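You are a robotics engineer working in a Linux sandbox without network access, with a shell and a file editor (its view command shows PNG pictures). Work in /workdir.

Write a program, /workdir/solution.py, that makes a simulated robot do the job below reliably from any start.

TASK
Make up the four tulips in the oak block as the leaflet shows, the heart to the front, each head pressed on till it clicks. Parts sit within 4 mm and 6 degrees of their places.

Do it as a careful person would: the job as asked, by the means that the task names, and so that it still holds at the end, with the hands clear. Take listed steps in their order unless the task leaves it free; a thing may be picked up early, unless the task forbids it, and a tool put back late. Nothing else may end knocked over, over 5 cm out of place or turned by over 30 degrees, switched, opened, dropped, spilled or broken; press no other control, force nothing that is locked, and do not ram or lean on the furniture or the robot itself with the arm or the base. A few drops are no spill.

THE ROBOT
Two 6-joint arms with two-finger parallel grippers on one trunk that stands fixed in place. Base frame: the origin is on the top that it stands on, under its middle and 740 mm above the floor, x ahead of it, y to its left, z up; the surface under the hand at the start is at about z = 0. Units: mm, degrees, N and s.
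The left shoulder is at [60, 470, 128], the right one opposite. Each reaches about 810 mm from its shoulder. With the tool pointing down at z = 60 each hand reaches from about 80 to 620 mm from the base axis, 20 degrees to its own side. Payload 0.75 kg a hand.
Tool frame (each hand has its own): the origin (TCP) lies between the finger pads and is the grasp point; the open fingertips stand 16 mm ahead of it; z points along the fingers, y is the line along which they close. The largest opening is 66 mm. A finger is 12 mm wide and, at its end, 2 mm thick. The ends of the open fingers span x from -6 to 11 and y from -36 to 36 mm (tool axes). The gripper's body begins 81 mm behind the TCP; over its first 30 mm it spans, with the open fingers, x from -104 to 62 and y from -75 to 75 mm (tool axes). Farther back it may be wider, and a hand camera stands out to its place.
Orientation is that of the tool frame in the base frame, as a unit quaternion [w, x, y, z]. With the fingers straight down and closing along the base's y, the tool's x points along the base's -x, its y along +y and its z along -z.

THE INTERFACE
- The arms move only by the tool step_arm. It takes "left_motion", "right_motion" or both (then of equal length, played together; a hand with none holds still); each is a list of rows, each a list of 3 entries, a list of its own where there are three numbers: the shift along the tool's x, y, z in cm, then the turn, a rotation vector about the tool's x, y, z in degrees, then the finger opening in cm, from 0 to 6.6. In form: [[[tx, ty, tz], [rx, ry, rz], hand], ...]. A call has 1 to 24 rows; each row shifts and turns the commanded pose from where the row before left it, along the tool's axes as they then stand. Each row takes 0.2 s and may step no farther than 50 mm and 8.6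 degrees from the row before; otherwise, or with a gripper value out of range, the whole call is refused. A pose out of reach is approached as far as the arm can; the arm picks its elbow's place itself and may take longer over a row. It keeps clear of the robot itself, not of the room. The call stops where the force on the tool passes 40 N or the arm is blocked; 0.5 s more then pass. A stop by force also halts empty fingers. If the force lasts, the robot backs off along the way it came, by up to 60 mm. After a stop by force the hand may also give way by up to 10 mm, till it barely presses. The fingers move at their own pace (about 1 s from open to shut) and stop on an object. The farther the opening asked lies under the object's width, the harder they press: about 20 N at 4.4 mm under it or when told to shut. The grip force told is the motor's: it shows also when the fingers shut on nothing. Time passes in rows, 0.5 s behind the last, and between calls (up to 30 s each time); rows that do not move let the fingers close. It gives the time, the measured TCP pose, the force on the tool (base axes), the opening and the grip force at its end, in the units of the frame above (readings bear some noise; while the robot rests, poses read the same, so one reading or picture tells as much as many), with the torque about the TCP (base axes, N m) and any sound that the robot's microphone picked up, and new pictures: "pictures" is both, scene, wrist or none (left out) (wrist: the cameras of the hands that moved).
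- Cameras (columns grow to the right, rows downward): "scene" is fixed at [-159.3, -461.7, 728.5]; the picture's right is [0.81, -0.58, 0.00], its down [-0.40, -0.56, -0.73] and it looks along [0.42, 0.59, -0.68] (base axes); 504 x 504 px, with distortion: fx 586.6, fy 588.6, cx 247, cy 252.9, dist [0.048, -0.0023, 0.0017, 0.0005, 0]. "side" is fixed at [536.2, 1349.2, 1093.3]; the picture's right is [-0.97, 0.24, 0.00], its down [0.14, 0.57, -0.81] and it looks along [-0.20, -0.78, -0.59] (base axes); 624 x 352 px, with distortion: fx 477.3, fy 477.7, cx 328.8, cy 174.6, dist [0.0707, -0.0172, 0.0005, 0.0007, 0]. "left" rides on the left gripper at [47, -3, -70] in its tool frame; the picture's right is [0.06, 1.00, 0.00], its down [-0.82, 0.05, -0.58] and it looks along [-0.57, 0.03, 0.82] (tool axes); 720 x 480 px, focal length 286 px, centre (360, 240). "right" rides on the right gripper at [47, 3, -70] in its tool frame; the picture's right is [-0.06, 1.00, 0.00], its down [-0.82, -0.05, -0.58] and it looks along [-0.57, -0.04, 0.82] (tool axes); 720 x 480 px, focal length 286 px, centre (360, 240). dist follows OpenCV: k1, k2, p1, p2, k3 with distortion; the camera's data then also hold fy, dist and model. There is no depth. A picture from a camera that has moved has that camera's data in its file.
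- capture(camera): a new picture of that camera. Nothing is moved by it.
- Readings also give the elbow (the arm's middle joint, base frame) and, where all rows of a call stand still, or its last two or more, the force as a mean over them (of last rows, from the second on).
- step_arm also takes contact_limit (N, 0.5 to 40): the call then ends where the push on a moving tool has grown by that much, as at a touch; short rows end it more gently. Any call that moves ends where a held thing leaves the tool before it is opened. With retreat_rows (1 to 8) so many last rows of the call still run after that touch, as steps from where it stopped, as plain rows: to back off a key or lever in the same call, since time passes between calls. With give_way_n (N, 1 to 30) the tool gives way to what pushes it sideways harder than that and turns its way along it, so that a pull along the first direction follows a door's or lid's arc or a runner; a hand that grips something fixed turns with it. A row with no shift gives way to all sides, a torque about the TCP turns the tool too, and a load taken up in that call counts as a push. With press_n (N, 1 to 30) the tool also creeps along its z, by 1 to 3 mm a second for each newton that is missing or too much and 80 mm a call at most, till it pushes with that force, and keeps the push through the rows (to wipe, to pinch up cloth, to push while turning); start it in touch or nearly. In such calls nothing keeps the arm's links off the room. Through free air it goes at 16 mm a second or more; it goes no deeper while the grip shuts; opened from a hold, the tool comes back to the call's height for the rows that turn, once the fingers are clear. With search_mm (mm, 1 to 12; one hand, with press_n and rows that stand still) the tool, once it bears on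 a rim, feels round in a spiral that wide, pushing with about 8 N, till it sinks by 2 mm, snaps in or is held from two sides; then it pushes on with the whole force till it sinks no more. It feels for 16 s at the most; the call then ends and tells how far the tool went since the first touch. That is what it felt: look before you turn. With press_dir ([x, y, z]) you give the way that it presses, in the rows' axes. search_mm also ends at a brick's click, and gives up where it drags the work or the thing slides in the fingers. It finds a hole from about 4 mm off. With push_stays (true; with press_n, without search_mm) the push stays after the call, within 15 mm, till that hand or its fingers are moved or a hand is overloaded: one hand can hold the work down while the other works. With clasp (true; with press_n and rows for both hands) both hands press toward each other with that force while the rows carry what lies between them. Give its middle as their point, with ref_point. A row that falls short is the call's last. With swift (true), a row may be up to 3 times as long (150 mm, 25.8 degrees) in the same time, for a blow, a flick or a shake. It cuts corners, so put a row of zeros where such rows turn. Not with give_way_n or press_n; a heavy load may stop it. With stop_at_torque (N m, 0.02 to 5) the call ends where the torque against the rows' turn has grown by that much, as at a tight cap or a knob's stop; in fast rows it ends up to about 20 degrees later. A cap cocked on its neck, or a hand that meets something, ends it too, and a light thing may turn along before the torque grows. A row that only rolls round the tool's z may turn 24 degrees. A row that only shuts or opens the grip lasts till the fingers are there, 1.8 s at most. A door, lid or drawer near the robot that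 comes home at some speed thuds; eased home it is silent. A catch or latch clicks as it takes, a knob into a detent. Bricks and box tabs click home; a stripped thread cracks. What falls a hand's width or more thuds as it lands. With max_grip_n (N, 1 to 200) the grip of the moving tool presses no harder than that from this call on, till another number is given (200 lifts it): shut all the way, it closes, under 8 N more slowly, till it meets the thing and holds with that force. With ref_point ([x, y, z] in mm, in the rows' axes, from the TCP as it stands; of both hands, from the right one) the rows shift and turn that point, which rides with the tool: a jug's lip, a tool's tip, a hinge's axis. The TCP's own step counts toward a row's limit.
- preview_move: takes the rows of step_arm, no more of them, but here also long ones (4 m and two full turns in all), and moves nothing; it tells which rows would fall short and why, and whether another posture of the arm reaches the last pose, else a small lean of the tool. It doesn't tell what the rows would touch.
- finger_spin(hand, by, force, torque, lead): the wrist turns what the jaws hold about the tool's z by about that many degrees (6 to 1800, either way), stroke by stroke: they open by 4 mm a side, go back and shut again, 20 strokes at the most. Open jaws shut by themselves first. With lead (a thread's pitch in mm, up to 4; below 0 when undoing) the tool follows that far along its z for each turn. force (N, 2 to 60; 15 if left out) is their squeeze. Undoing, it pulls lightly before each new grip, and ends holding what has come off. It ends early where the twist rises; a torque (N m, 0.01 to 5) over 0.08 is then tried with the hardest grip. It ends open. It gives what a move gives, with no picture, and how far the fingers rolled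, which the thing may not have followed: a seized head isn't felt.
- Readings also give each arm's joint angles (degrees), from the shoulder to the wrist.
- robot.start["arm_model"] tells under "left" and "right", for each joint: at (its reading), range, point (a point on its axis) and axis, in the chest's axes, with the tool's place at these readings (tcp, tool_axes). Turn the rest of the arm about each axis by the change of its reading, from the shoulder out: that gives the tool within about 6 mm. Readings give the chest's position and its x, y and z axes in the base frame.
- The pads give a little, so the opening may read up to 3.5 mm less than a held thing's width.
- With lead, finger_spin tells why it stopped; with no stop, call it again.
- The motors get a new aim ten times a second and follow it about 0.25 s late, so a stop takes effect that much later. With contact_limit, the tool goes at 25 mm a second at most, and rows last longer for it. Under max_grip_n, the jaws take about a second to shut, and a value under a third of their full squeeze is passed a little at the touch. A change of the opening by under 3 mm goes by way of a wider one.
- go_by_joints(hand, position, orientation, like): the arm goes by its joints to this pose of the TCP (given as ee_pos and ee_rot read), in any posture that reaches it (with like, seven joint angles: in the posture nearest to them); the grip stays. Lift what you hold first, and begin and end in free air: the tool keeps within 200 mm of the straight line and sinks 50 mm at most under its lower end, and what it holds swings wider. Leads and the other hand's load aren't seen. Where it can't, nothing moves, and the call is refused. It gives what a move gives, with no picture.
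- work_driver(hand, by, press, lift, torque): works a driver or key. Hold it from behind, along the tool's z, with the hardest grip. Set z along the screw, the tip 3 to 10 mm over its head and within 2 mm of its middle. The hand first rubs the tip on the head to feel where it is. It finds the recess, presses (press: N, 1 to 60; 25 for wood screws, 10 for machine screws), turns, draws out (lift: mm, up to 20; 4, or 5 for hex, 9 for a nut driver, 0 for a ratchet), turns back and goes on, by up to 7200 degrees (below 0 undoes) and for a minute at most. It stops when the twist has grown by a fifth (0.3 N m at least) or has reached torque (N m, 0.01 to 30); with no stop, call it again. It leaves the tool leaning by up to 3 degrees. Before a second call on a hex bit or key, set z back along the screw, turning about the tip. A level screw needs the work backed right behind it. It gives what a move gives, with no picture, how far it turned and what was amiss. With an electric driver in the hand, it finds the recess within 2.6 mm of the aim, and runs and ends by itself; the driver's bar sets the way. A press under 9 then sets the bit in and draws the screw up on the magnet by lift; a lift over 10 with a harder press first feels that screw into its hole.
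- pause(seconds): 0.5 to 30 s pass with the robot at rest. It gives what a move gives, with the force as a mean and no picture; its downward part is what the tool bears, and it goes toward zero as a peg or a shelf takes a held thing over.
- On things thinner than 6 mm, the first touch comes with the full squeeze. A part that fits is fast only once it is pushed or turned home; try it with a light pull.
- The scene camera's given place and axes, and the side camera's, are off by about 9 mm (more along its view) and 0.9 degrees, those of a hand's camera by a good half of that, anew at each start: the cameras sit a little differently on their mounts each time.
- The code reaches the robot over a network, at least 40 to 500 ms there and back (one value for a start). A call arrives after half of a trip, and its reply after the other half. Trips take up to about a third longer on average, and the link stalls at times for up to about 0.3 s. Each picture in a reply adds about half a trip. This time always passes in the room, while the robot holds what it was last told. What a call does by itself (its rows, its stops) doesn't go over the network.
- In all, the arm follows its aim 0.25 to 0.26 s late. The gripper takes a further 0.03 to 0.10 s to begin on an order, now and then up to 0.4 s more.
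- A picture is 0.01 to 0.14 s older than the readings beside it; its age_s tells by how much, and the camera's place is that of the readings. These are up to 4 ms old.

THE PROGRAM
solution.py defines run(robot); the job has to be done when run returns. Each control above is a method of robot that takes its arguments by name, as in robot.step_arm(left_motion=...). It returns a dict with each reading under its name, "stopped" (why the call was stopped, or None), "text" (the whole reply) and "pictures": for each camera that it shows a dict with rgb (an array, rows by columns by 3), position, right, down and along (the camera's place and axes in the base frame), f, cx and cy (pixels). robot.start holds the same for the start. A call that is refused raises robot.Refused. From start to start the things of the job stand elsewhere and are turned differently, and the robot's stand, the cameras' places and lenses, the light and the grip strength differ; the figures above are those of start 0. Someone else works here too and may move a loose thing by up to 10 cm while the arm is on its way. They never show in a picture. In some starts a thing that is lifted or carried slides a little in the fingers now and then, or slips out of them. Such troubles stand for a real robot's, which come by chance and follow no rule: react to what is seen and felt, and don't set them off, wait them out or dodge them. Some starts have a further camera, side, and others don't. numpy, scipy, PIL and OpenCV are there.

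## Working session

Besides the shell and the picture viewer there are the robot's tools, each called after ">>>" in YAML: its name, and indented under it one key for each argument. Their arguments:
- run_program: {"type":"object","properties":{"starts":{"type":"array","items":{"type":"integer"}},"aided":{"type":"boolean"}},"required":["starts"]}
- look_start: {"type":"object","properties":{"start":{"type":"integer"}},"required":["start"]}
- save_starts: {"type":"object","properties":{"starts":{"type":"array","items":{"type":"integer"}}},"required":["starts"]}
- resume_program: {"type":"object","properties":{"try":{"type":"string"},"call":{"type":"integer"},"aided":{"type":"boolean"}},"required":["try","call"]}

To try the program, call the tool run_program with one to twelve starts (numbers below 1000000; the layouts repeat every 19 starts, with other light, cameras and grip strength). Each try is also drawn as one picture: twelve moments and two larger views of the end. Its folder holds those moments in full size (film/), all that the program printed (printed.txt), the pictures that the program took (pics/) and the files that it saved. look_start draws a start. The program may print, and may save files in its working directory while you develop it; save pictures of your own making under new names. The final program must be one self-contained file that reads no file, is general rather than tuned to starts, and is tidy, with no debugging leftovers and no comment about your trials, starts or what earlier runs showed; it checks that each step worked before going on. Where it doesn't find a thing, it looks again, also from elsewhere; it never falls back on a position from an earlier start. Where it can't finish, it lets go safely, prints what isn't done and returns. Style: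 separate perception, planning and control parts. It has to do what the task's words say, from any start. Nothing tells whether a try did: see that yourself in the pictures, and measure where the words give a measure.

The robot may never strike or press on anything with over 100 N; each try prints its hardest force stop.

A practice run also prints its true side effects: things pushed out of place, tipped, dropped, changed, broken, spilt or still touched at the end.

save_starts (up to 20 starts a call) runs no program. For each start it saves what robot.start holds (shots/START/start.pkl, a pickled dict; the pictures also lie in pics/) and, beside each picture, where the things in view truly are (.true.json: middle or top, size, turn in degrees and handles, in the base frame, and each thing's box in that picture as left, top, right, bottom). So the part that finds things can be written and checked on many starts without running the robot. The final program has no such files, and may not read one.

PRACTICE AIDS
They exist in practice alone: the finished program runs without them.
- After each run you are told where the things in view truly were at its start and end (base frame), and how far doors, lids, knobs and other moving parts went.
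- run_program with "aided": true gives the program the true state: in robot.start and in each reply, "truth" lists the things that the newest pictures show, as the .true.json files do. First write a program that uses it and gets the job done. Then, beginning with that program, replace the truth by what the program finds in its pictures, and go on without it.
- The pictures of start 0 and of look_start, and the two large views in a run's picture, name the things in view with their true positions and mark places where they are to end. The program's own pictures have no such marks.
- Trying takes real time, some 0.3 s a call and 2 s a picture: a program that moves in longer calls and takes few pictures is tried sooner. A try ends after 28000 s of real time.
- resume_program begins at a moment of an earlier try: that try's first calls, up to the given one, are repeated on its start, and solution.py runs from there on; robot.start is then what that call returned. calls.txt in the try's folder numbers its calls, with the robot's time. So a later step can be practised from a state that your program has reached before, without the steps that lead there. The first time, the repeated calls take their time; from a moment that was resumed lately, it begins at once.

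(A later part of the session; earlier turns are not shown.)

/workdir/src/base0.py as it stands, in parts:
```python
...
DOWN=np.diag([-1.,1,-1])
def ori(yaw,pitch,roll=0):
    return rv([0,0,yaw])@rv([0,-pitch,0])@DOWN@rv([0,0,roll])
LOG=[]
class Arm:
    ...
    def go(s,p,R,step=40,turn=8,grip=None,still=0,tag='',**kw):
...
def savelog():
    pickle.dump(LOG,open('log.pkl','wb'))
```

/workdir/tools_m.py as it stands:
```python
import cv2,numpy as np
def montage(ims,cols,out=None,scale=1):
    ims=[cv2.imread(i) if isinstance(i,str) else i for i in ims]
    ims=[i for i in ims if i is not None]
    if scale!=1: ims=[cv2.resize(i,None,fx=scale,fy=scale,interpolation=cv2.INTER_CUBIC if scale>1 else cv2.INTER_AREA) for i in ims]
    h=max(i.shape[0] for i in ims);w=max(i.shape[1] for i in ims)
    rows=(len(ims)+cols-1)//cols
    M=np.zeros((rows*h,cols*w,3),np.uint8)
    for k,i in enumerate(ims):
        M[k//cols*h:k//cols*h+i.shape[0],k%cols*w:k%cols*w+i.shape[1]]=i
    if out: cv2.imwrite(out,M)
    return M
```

View /workdir/tmp/a.png

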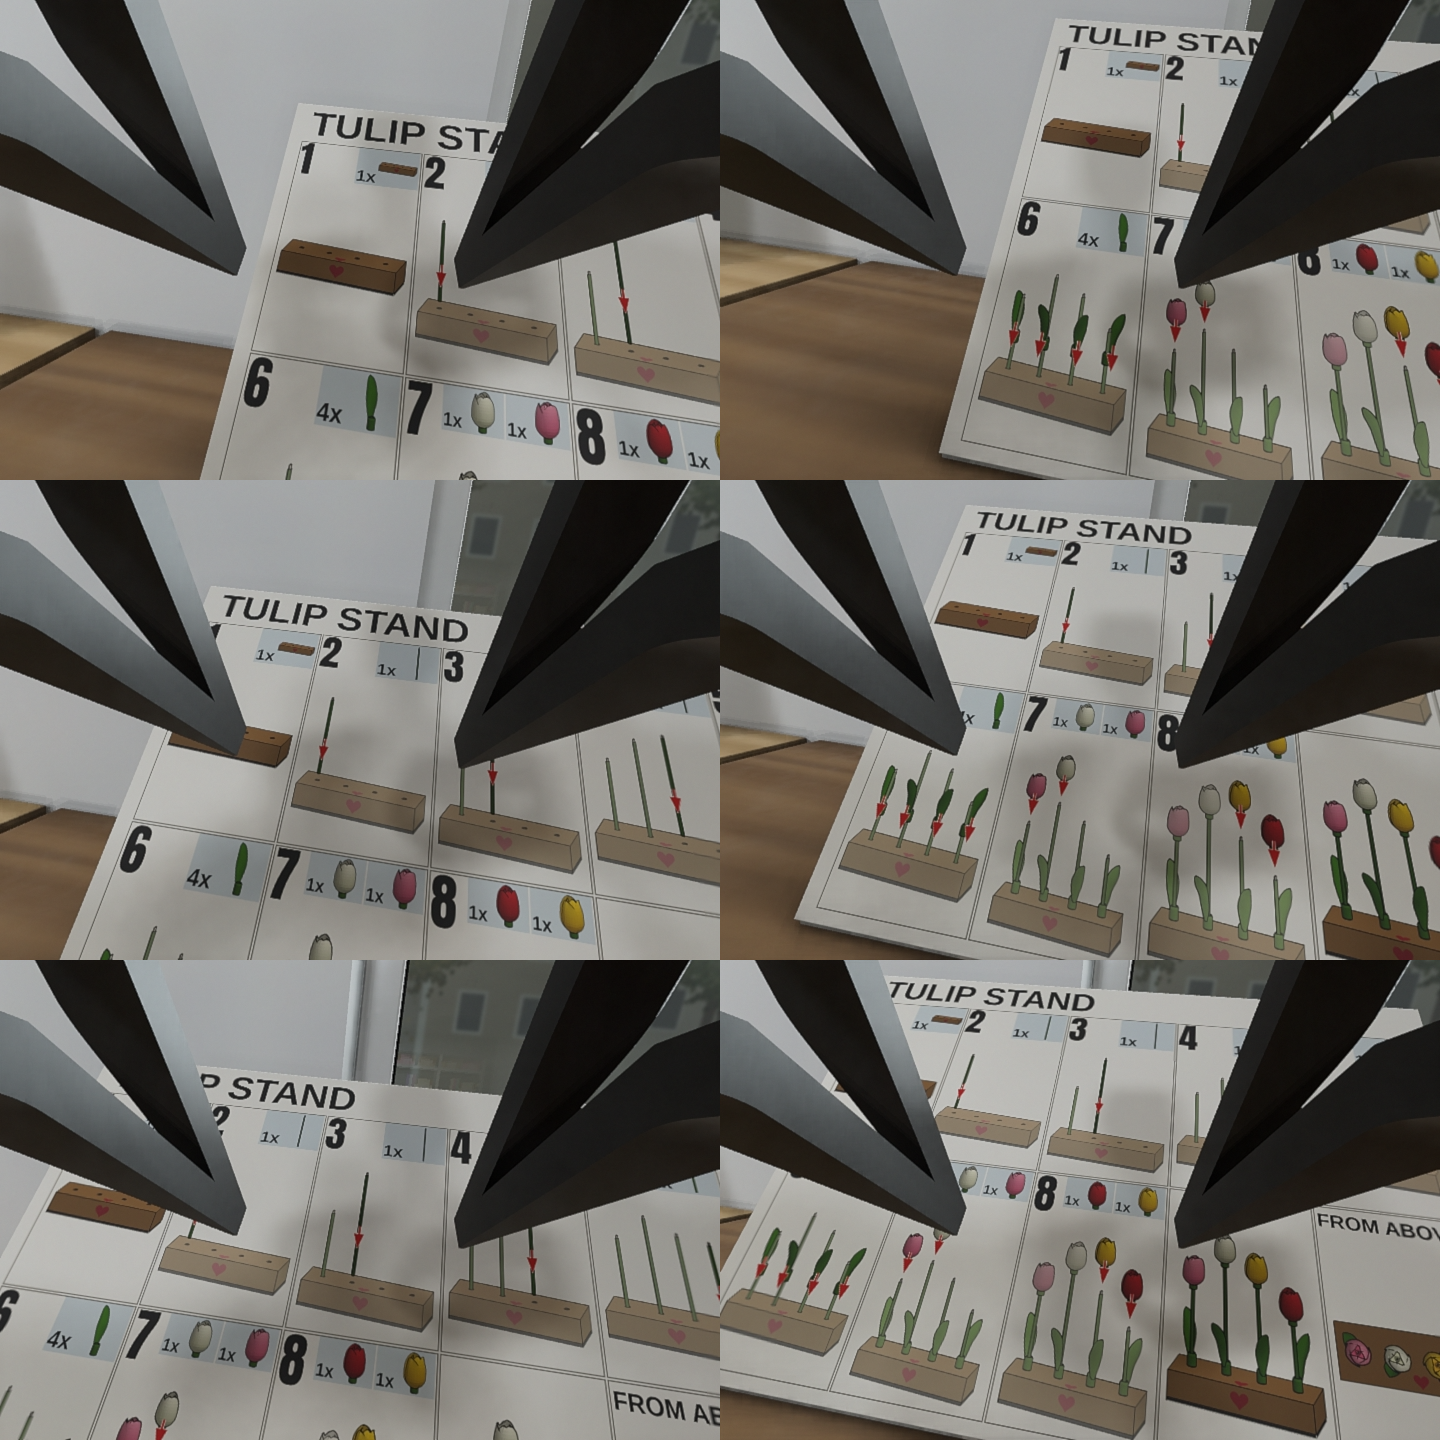

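View /workdir/runs/003_start0/film.png

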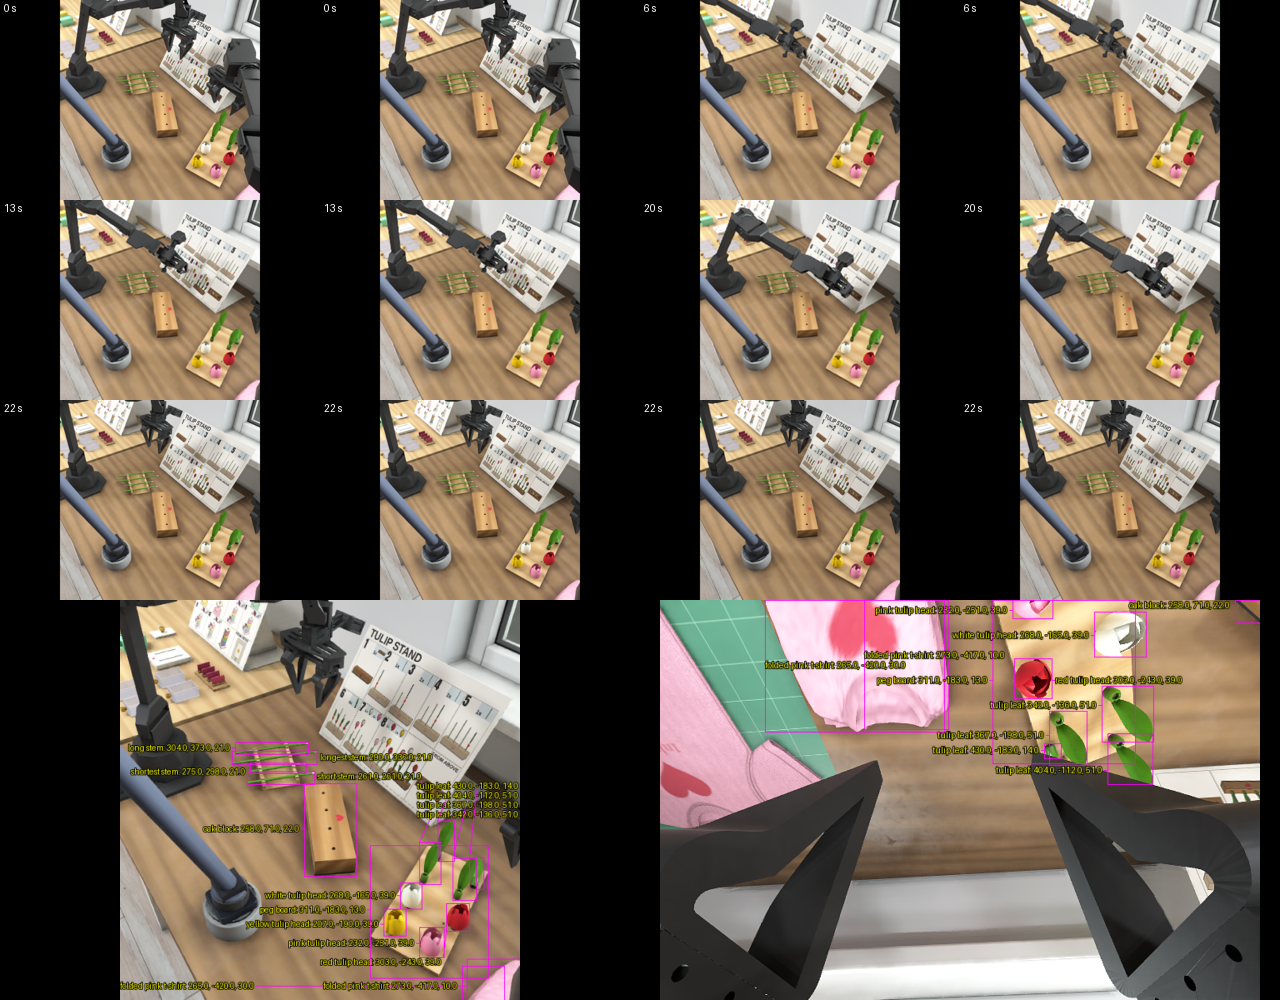

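View /workdir/tmp/b.png

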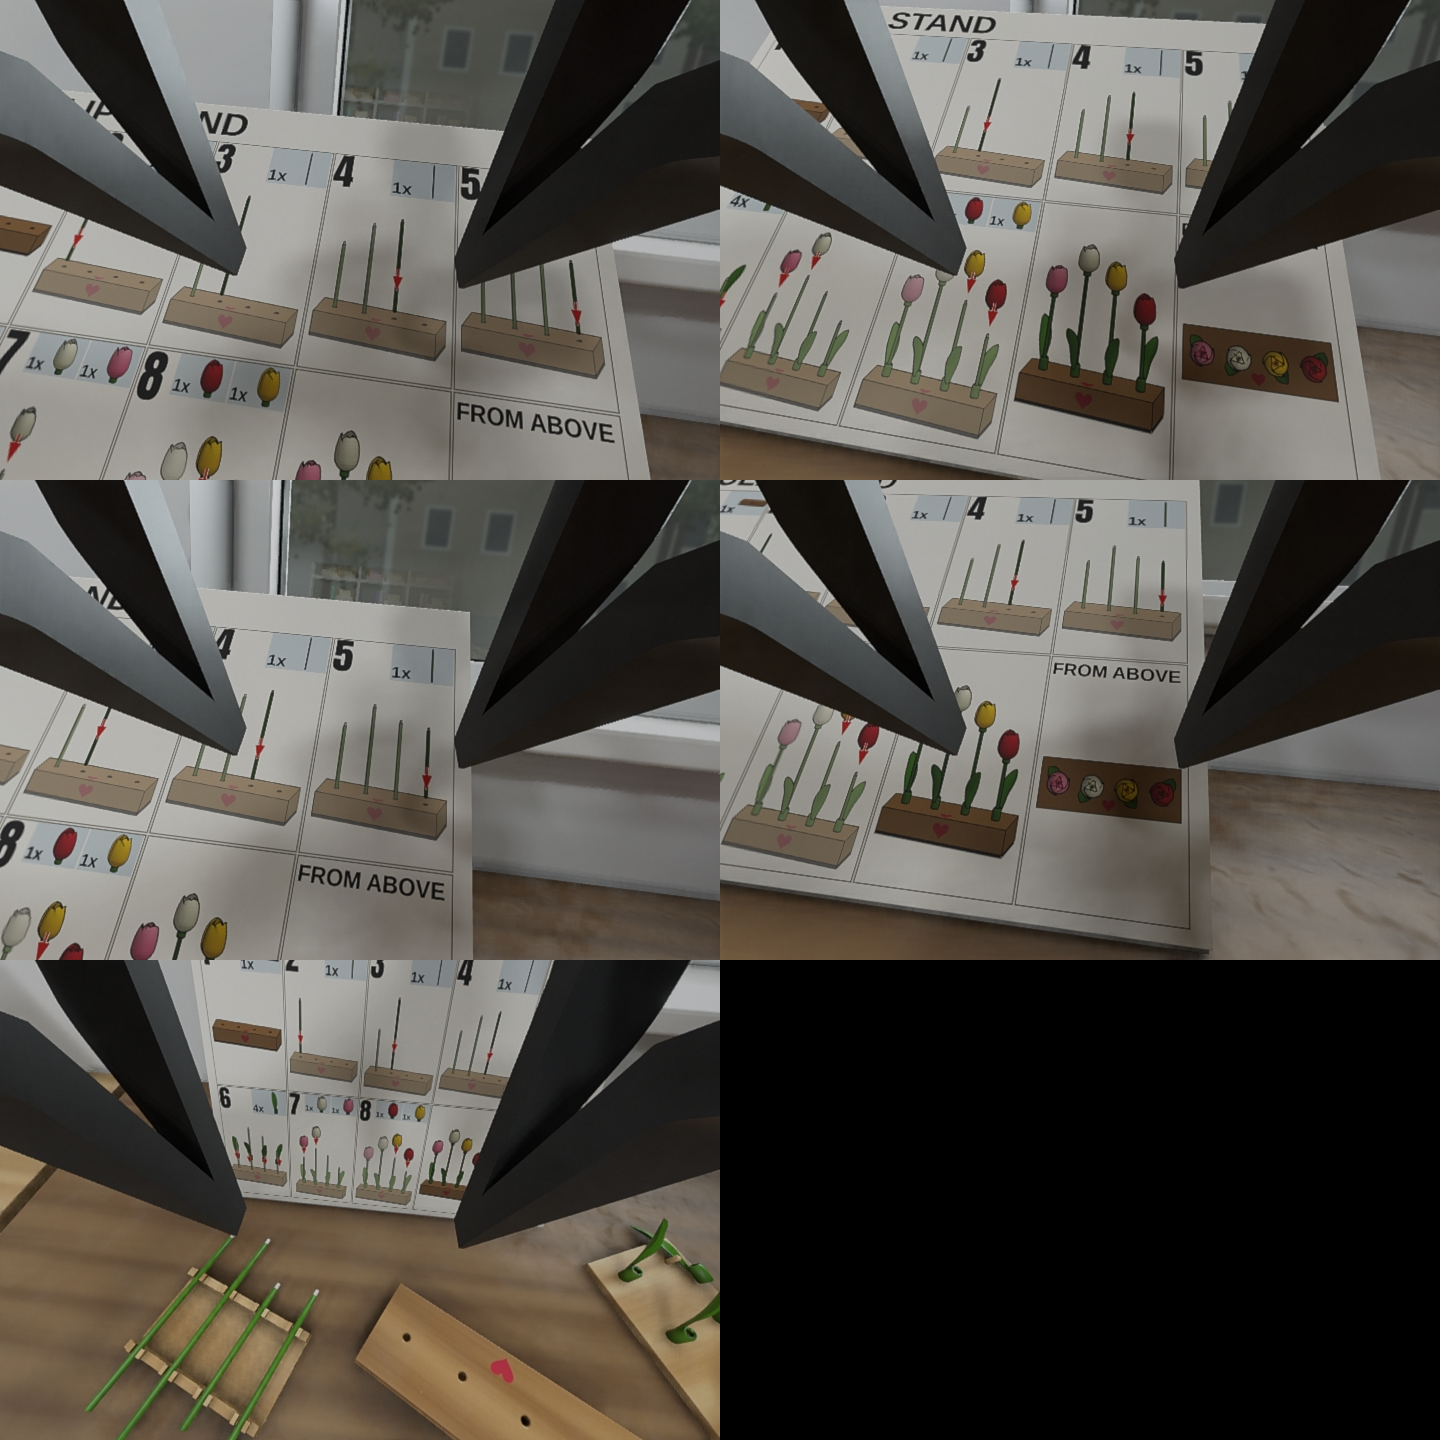

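```bash
cd /workdir; python3 -c "
import cv2,numpy as np
from tools_m import *
im=cv2.imread('runs/003_start0/pics/011_left.png')[::-1,::-1].copy()
im2=cv2.imread('runs/003_start0/pics/013_left.png')[::-1,::-1].copy()
def rect(im,src):
    dst=np.float32([[50,50],[1150,50],[1150,450],[50,450]])
    H=cv2.getPerspectiveTransform(np.float32(src),dst)
    o=cv2.warpPerspective(im,H,(1200,500),flags=cv2.INTER_CUBIC)
    return (255*(o/255.)**0.6).astype(np.uint8)
a=rect(im,[[463,323.5],[610.5,343],[618.5,401.5],[462,378]])
b=rect(im2,[[323,276],[461.5,289],[461.5,343],[316,327]])
c=cv2.resize(im[230:440,130:460],None,fx=3.6,fy=3.6,interpolation=cv2.INTER_CUBIC)
c=(255*(c/255.)**0.6).astype(np.uint8)
cv2.imwrite('tmp/a.png',np.vstack([a,b,np.pad(c,((0,0),(0,1200-c.shape[1]),(0,0)))]))
"
```

```text
(no output)
```

View /workdir/tmp/a.png

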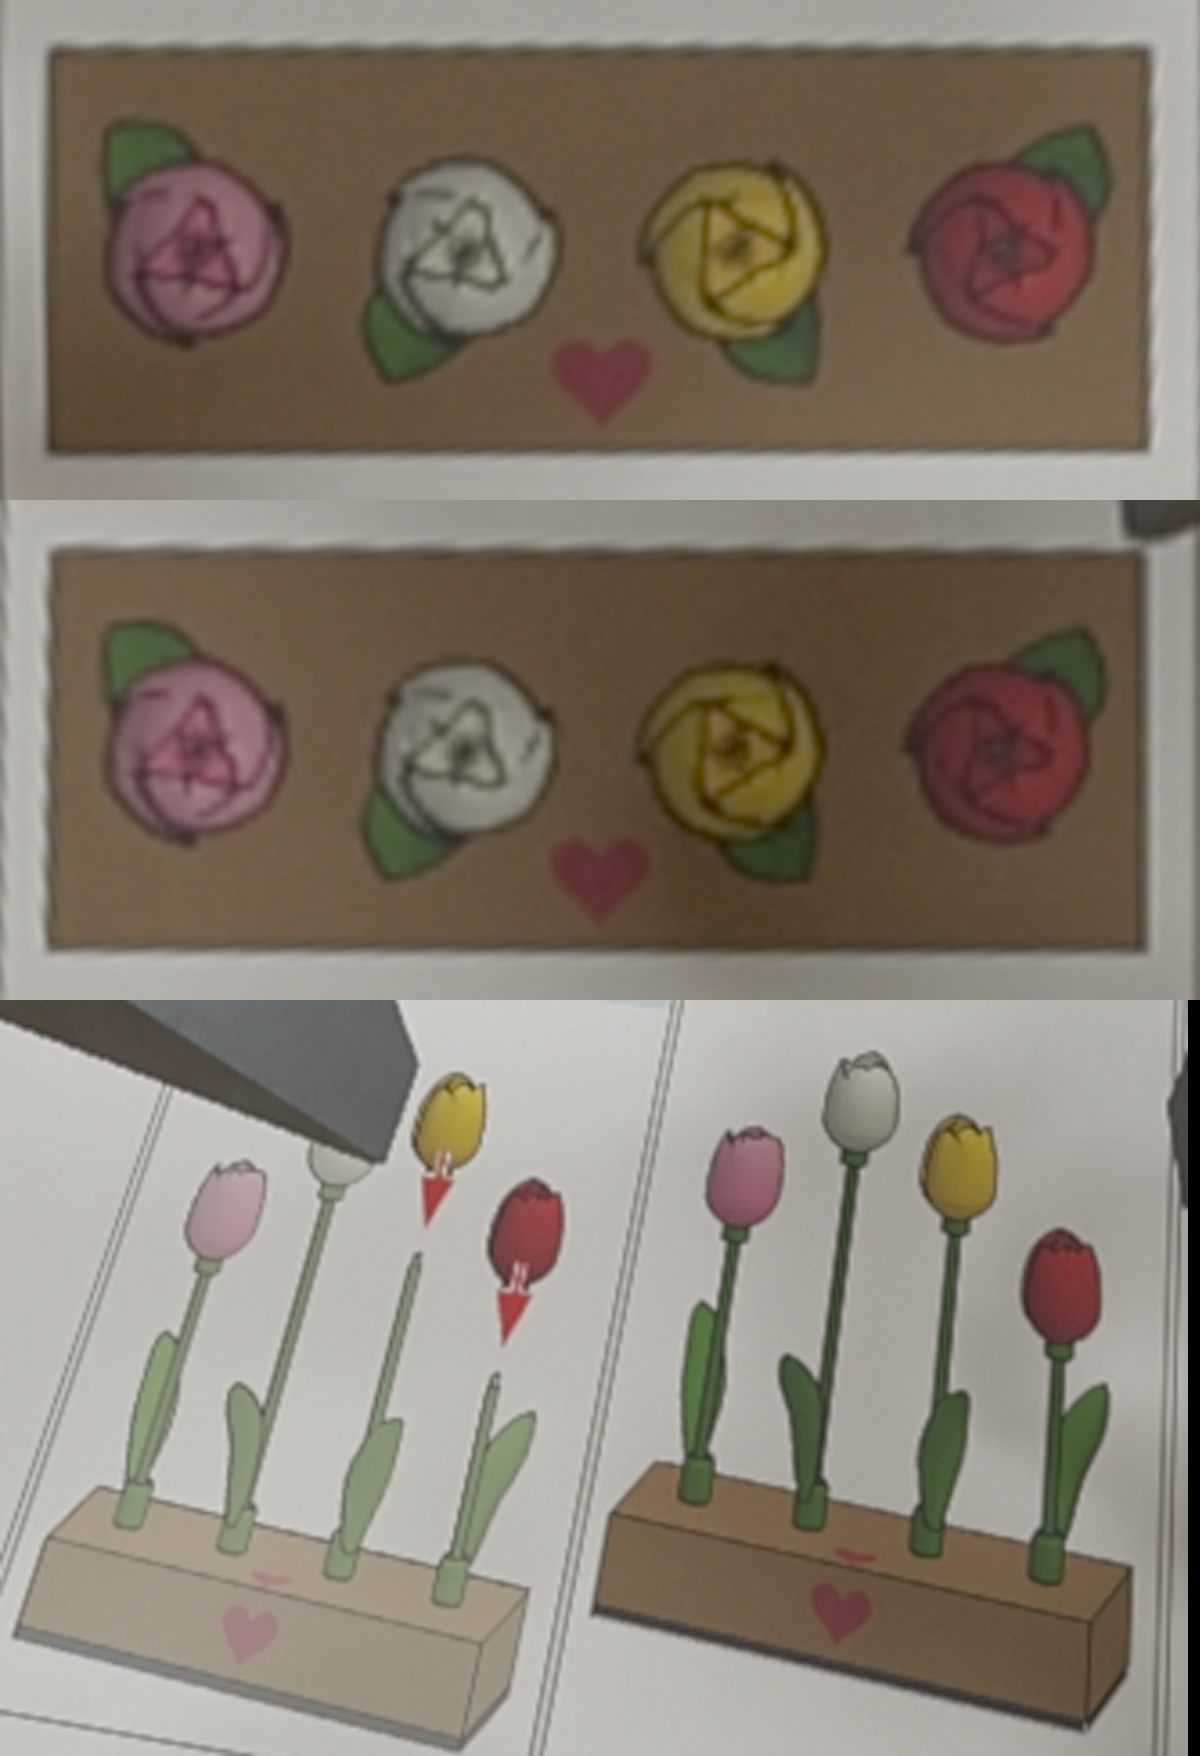

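```bash
cd /workdir; cat > src/e2.py <<'E'
def run(robot):
    L=Arm(robot,'left'); Rr=Arm(robot,'right')
    L.go([300,250,270],DOWN)
    P=dict(pictures='wrist')
    Rr.go([340,-170,150],DOWN,**P)
    Rr.go([430,-160,130],DOWN,**P)
    Rr.go([420,-185,100],ori(0,0),**P)
    Rr.go([380,-200,150],ori(60,30),**P)
    Rr.go([410,-225,70],ori(70,45),**P)
    Rr.go([400,-240,150],ori(70,45))
    Rr.go([330,-290,150],ori(70,60))
    Rr.go([330,-270,90],ori(70,60),**P)
    Rr.go([300,-290,90],ori(70,60),**P)
    Rr.go([300,-250,130],ori(30,20),**P)
    Rr.go([290,-190,120],ori(0,0),**P)
    Rr.go([300,-150,220],ori(0,0),**P)
    L.go([330,310,120],ori(-21,0),**P)
    L.go([380,290,70],ori(-21,0),**P)
    L.go([260,340,70],ori(-21,0),**P)
    L.go([290,140,150],ori(0,0),**P)
    L.go([290,130,85],ori(0,0),**P)
    L.go([300,130,200],ori(-90,45))
    L.go([280,30,180],ori(-90,60),**P)
    Rr.go([280,-100,170],ori(90,0))
    r=robot.capture(camera='left'); LOG.append(r)
    Rr.go([280,-100,170],ori(90,0),grip=0,still=5,pictures='wrist')
    r=robot.capture(camera='left'); LOG.append(r)
    Rr.go([280,-100,170],ori(0,0),grip=0,pictures='wrist')
    r=robot.capture(camera='left'); LOG.append(r)
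    Rr.go([280,-100,170],ori(0,0),grip=12,still=5,pictures='wrist')
    Rr.go([280,-100,170],ori(0,0),grip=35,still=5,pictures='wrist')
    savelog()
E
cat src/base0.py src/e2.py > solution.py
```

```text
(no output)
```

>>> run_program:
  starts: [0]
  aided: true

```text
start 0: the program ran to its end; ended at 52 s after 28 calls; force stops 0; side effects: none; picture: runs/004_start0/film.png
truly, at the start (base frame, mm): oak block middle [258.0, 71.0, 22.0], turned 62.0 degrees; short stem middle [261.0, 261.0, 21.0], turned -111.0 degrees; tulip leaf middle [342.0, -136.0, 51.0], turned -68.0 degrees; longest stem middle [290.0, 336.0, 21.0], turned -111.0 degrees; tulip leaf middle [367.0, -198.0, 51.0], turned -68.0 degrees; long stem middle [304.0, 373.0, 21.0], turned -111.0 degrees; tulip leaf middle [404.0, -112.0, 51.0], turned -68.0 degrees; shortest stem middle [275.0, 298.0, 21.0], turned -111.0 degrees; tulip leaf middle [430.0, -183.0, 14.0], turned -60.0 degrees; pink tulip head middle [232.0, -251.0, 39.0], turned 112.0 degrees; white tulip head middle [268.0, -165.0, 39.0], turned 112.0 degrees; yellow tulip head middle [207.0, -190.0, 39.0], turned 112.0 degrees; red tulip head middle [303.0, -243.0, 39.0], turned -132.0 degrees; peg board middle [311.0, -183.0, 13.0], turned -68.0 degrees; leaflet middle [548.0, 169.0, 133.0], turned -90.0 degrees; folded pink t-shirt middle [265.0, -420.0, 30.0], turned -89.0 degrees
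truly, at the end (base frame, mm): oak block middle [258.0, 71.0, 22.0], turned 62.0 degrees; short stem middle [261.0, 261.0, 21.0], turned -111.0 degrees; tulip leaf middle [342.0, -136.0, 51.0], turned -68.0 degrees; longest stem middle [290.0, 336.0, 21.0], turned -111.0 degrees; tulip leaf middle [367.0, -194.0, 50.0], turned -58.0 degrees; long stem middle [304.0, 373.0, 21.0], turned -111.0 degrees; tulip leaf middle [404.0, -112.0, 51.0], turned -68.0 degrees; shortest stem middle [275.0, 298.0, 21.0], turned -111.0 degrees; tulip leaf middle [430.0, -183.0, 14.0], turned -60.0 degrees; pink tulip head middle [232.0, -251.0, 39.0], turned 112.0 degrees; white tulip head middle [269.0, -165.0, 39.0], turned 112.0 degrees; yellow tulip head middle [207.0, -190.0, 39.0], turned 112.0 degrees; red tulip head middle [303.0, -243.0, 39.0], turned -132.0 degrees; peg board middle [311.0, -183.0, 13.0], turned -68.0 degrees; leaflet middle [548.0, 169.0, 133.0], turned -90.0 degrees; stem rest middle [280.0, 319.0, 12.0], turned -111.0 degrees
2.0, -5.5] w 66.2 0.0 q [6.1, -9.9, 0.0, 154.2, 91.3, 51.2, -137.1] None
 right t 18.2 cmd [ 300. -250.  130.] err [-1.4 -1.3  1.6] rerr [ 0.74 -0.42 -0.13] F [-5.1, -6.6, -2.2] w 66.2 0.1 q [45.6, -15.4, 0.0, 127.8, -6.9, 47.8, 19.5] None
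 right t 20.2 cmd [ 290. -190.  120.] err [ 0.  -2.8  3. ] rerr [ 0.34 -0.69  0.34] F [-6.1, -7.0, -1.9] w 66.2 0.1 q [50.5, 3.1, 0.0, 106.7, -0.3, 69.6, 50.2] None
 right t 21.8 cmd [ 300. -150.  220.] err [-0.3 -3.7  1.2] rerr [ 0.23 -0.23 -0.11] F [-5.8, -8.5, -4.3] w 66.2 0.1 q [52.9, 7.0, 0.0, 82.5, 0.0, 90.2, 52.9] None
 left t 23.7 cmd [330. 310. 120.] err [ 0.5 -2.2  6. ] rerr [-0.84 -0.78  0.13] F [0.4, -2.2, 4.6] w 65.8 0.1 q [30.7, -5.3, 0.0, 116.1, 0.4, 68.2, 9.6] None
 left t 25.1 cmd [380. 290.  70.] err [-4.7  0.7  2.8] rerr [-0.32  0.18  0.13] F [-8.0, 4.2, -0.4] w 65.8 0.0 q [29.4, 7.8, 0.0, 111.0, 0.5, 61.2, 8.2] None
 left t 27.0 cmd [260. 340.  70.] err [ 2.3 -0.4 -1.4] rerr [-0.16  0.38  0.02] F [8.3, -4.5, 0.0] w 65.8 0.0 q [32.4, -12.9, 0.0, 136.4, 0.5, 56.8, 11.2] None
 left t 29.2 cmd [290. 140. 150.] err [-1.   3.7  1.6] rerr [-0.57 -0.34 -0.  ] F [-5.2, 9.0, -3.2] w 65.8 0.1 q [54.9, 8.5, 0.0, 93.9, 0.0, 76.9, 54.9] None
 left t 30.5 cmd [290. 130.  85.] err [2.5 0.  8.8] rerr [-0.8  -0.57  0.  ] F [1.3, -1.9, 4.7] w 65.8 0.0 q [55.6, 13.9, 0.0, 97.9, 0.0, 67.3, 55.5] None
 left t 34.1 cmd [300. 130. 200.] err [-1.3  0.5 -7.5] rerr [0.61 0.54 0.04] F [-2.6, 1.2, -5.4] w 65.8 0.1 q [39.8, -5.9, 0.0, 114.8, 45.4, 49.4, -73.8] None
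 left t 35.6 cmd [280.  30. 180.] err [-1.4  5.5  2.7] rerr [ 0.2  -0.59 -0.22] F [-4.7, 7.7, -0.5] w 65.8 0.0 q [50.2, 3.2, 0.0, 114.8, 76.5, 34.6, -97.1] None
 right t 39.0 cmd [ 280. -100.  170.] err [ 0.5 -2.8  3. ] rerr [ 0.   -0.32 -0.65] F [-3.4, -5.3, 0.2] w 66.2 0.0 q [59.1, 13.8, 0.0, 82.4, -0.3, 83.6, -30.3] None
 right t 42.3 cmd [ 280. -100.  170.] err [ 1.  -1.8  2.2] rerr [ 0.24 -0.41 -0.16] F [-2.5, -4.9, -0.8] w 0.1 14.2 q [59.2, 13.9, 0.0, 82.4, -0.3, 83.3, -30.7] None
 right t 46.1 cmd [ 280. -100.  170.] err [-0.1 -1.4  2.1] rerr [-0.   -0.46  0.34] F [-0.8, -3.4, 0.3] w 0.1 14.1 q [59.3, 14.0, 0.0, 82.3, -0.3, 83.5, 59.0] None
 right t 49.0 cmd [ 280. -100.  170.] err [ 0.  -1.2  1.9] rerr [ 0.11 -0.34 -0.11] F [-1.2, -1.8, 1.3] w 12.0 0.1 q [59.3, 14.0, 0.0, 82.3, -0.3, 83.4, 59.4] None
 right t 51.8 cmd [ 280. -100.  170.] err [ 0.1 -1.   1.7] rerr [ 0.11 -0.34 -0.11] F [-1.0, -2.9, 1.7] w 35.0 0.0 q [59.3, 14.0, 0.0, 82.3, -0.3, 83.4, 59.4] None
```

```bash
cd /workdir; python3 -c "
from tools_m import *
import glob
f=sorted(glob.glob('runs/004_start0/pics/*_right.png'))
print(f)
montage([cv2.imread(i)[::-1,::-1] for i in f[1:10]],3,'tmp/a.png')
f2=sorted(glob.glob('runs/004_start0/pics/*_left.png'))
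print(f2)
montage([cv2.imread(i)[::-1,::-1] for i in f2[1:6]+f2[7:]+f[10:]],3,'tmp/b.png')
"
```

```text
['runs/004_start0/pics/000_right.png', 'runs/004_start0/pics/002_right.png', 'runs/004_start0/pics/003_right.png', 'runs/004_start0/pics/004_right.png', 'runs/004_start0/pics/006_right.png', 'runs/004_start0/pics/007_right.png', 'runs/004_start0/pics/011_right.png', 'runs/004_start0/pics/012_right.png', 'runs/004_start0/pics/013_right.png', 'runs/004_start0/pics/015_right.png', 'runs/004_start0/pics/016_right.png', 'runs/004_start0/pics/029_right.png', 'runs/004_start0/pics/032_right.png', 'runs/004_start0/pics/034_right.png', 'runs/004_start0/pics/036_right.png']
['runs/004_start0/pics/000_left.png', 'runs/004_start0/pics/017_left.png', 'runs/004_start0/pics/019_left.png', 'runs/004_start0/pics/020_left.png', 'runs/004_start0/pics/021_left.png', 'runs/004_start0/pics/023_left.png', 'runs/004_start0/pics/025_left.png', 'runs/004_start0/pics/028_left.png', 'runs/004_start0/pics/031_left.png', 'runs/004_start0/pics/033_left.png']
```

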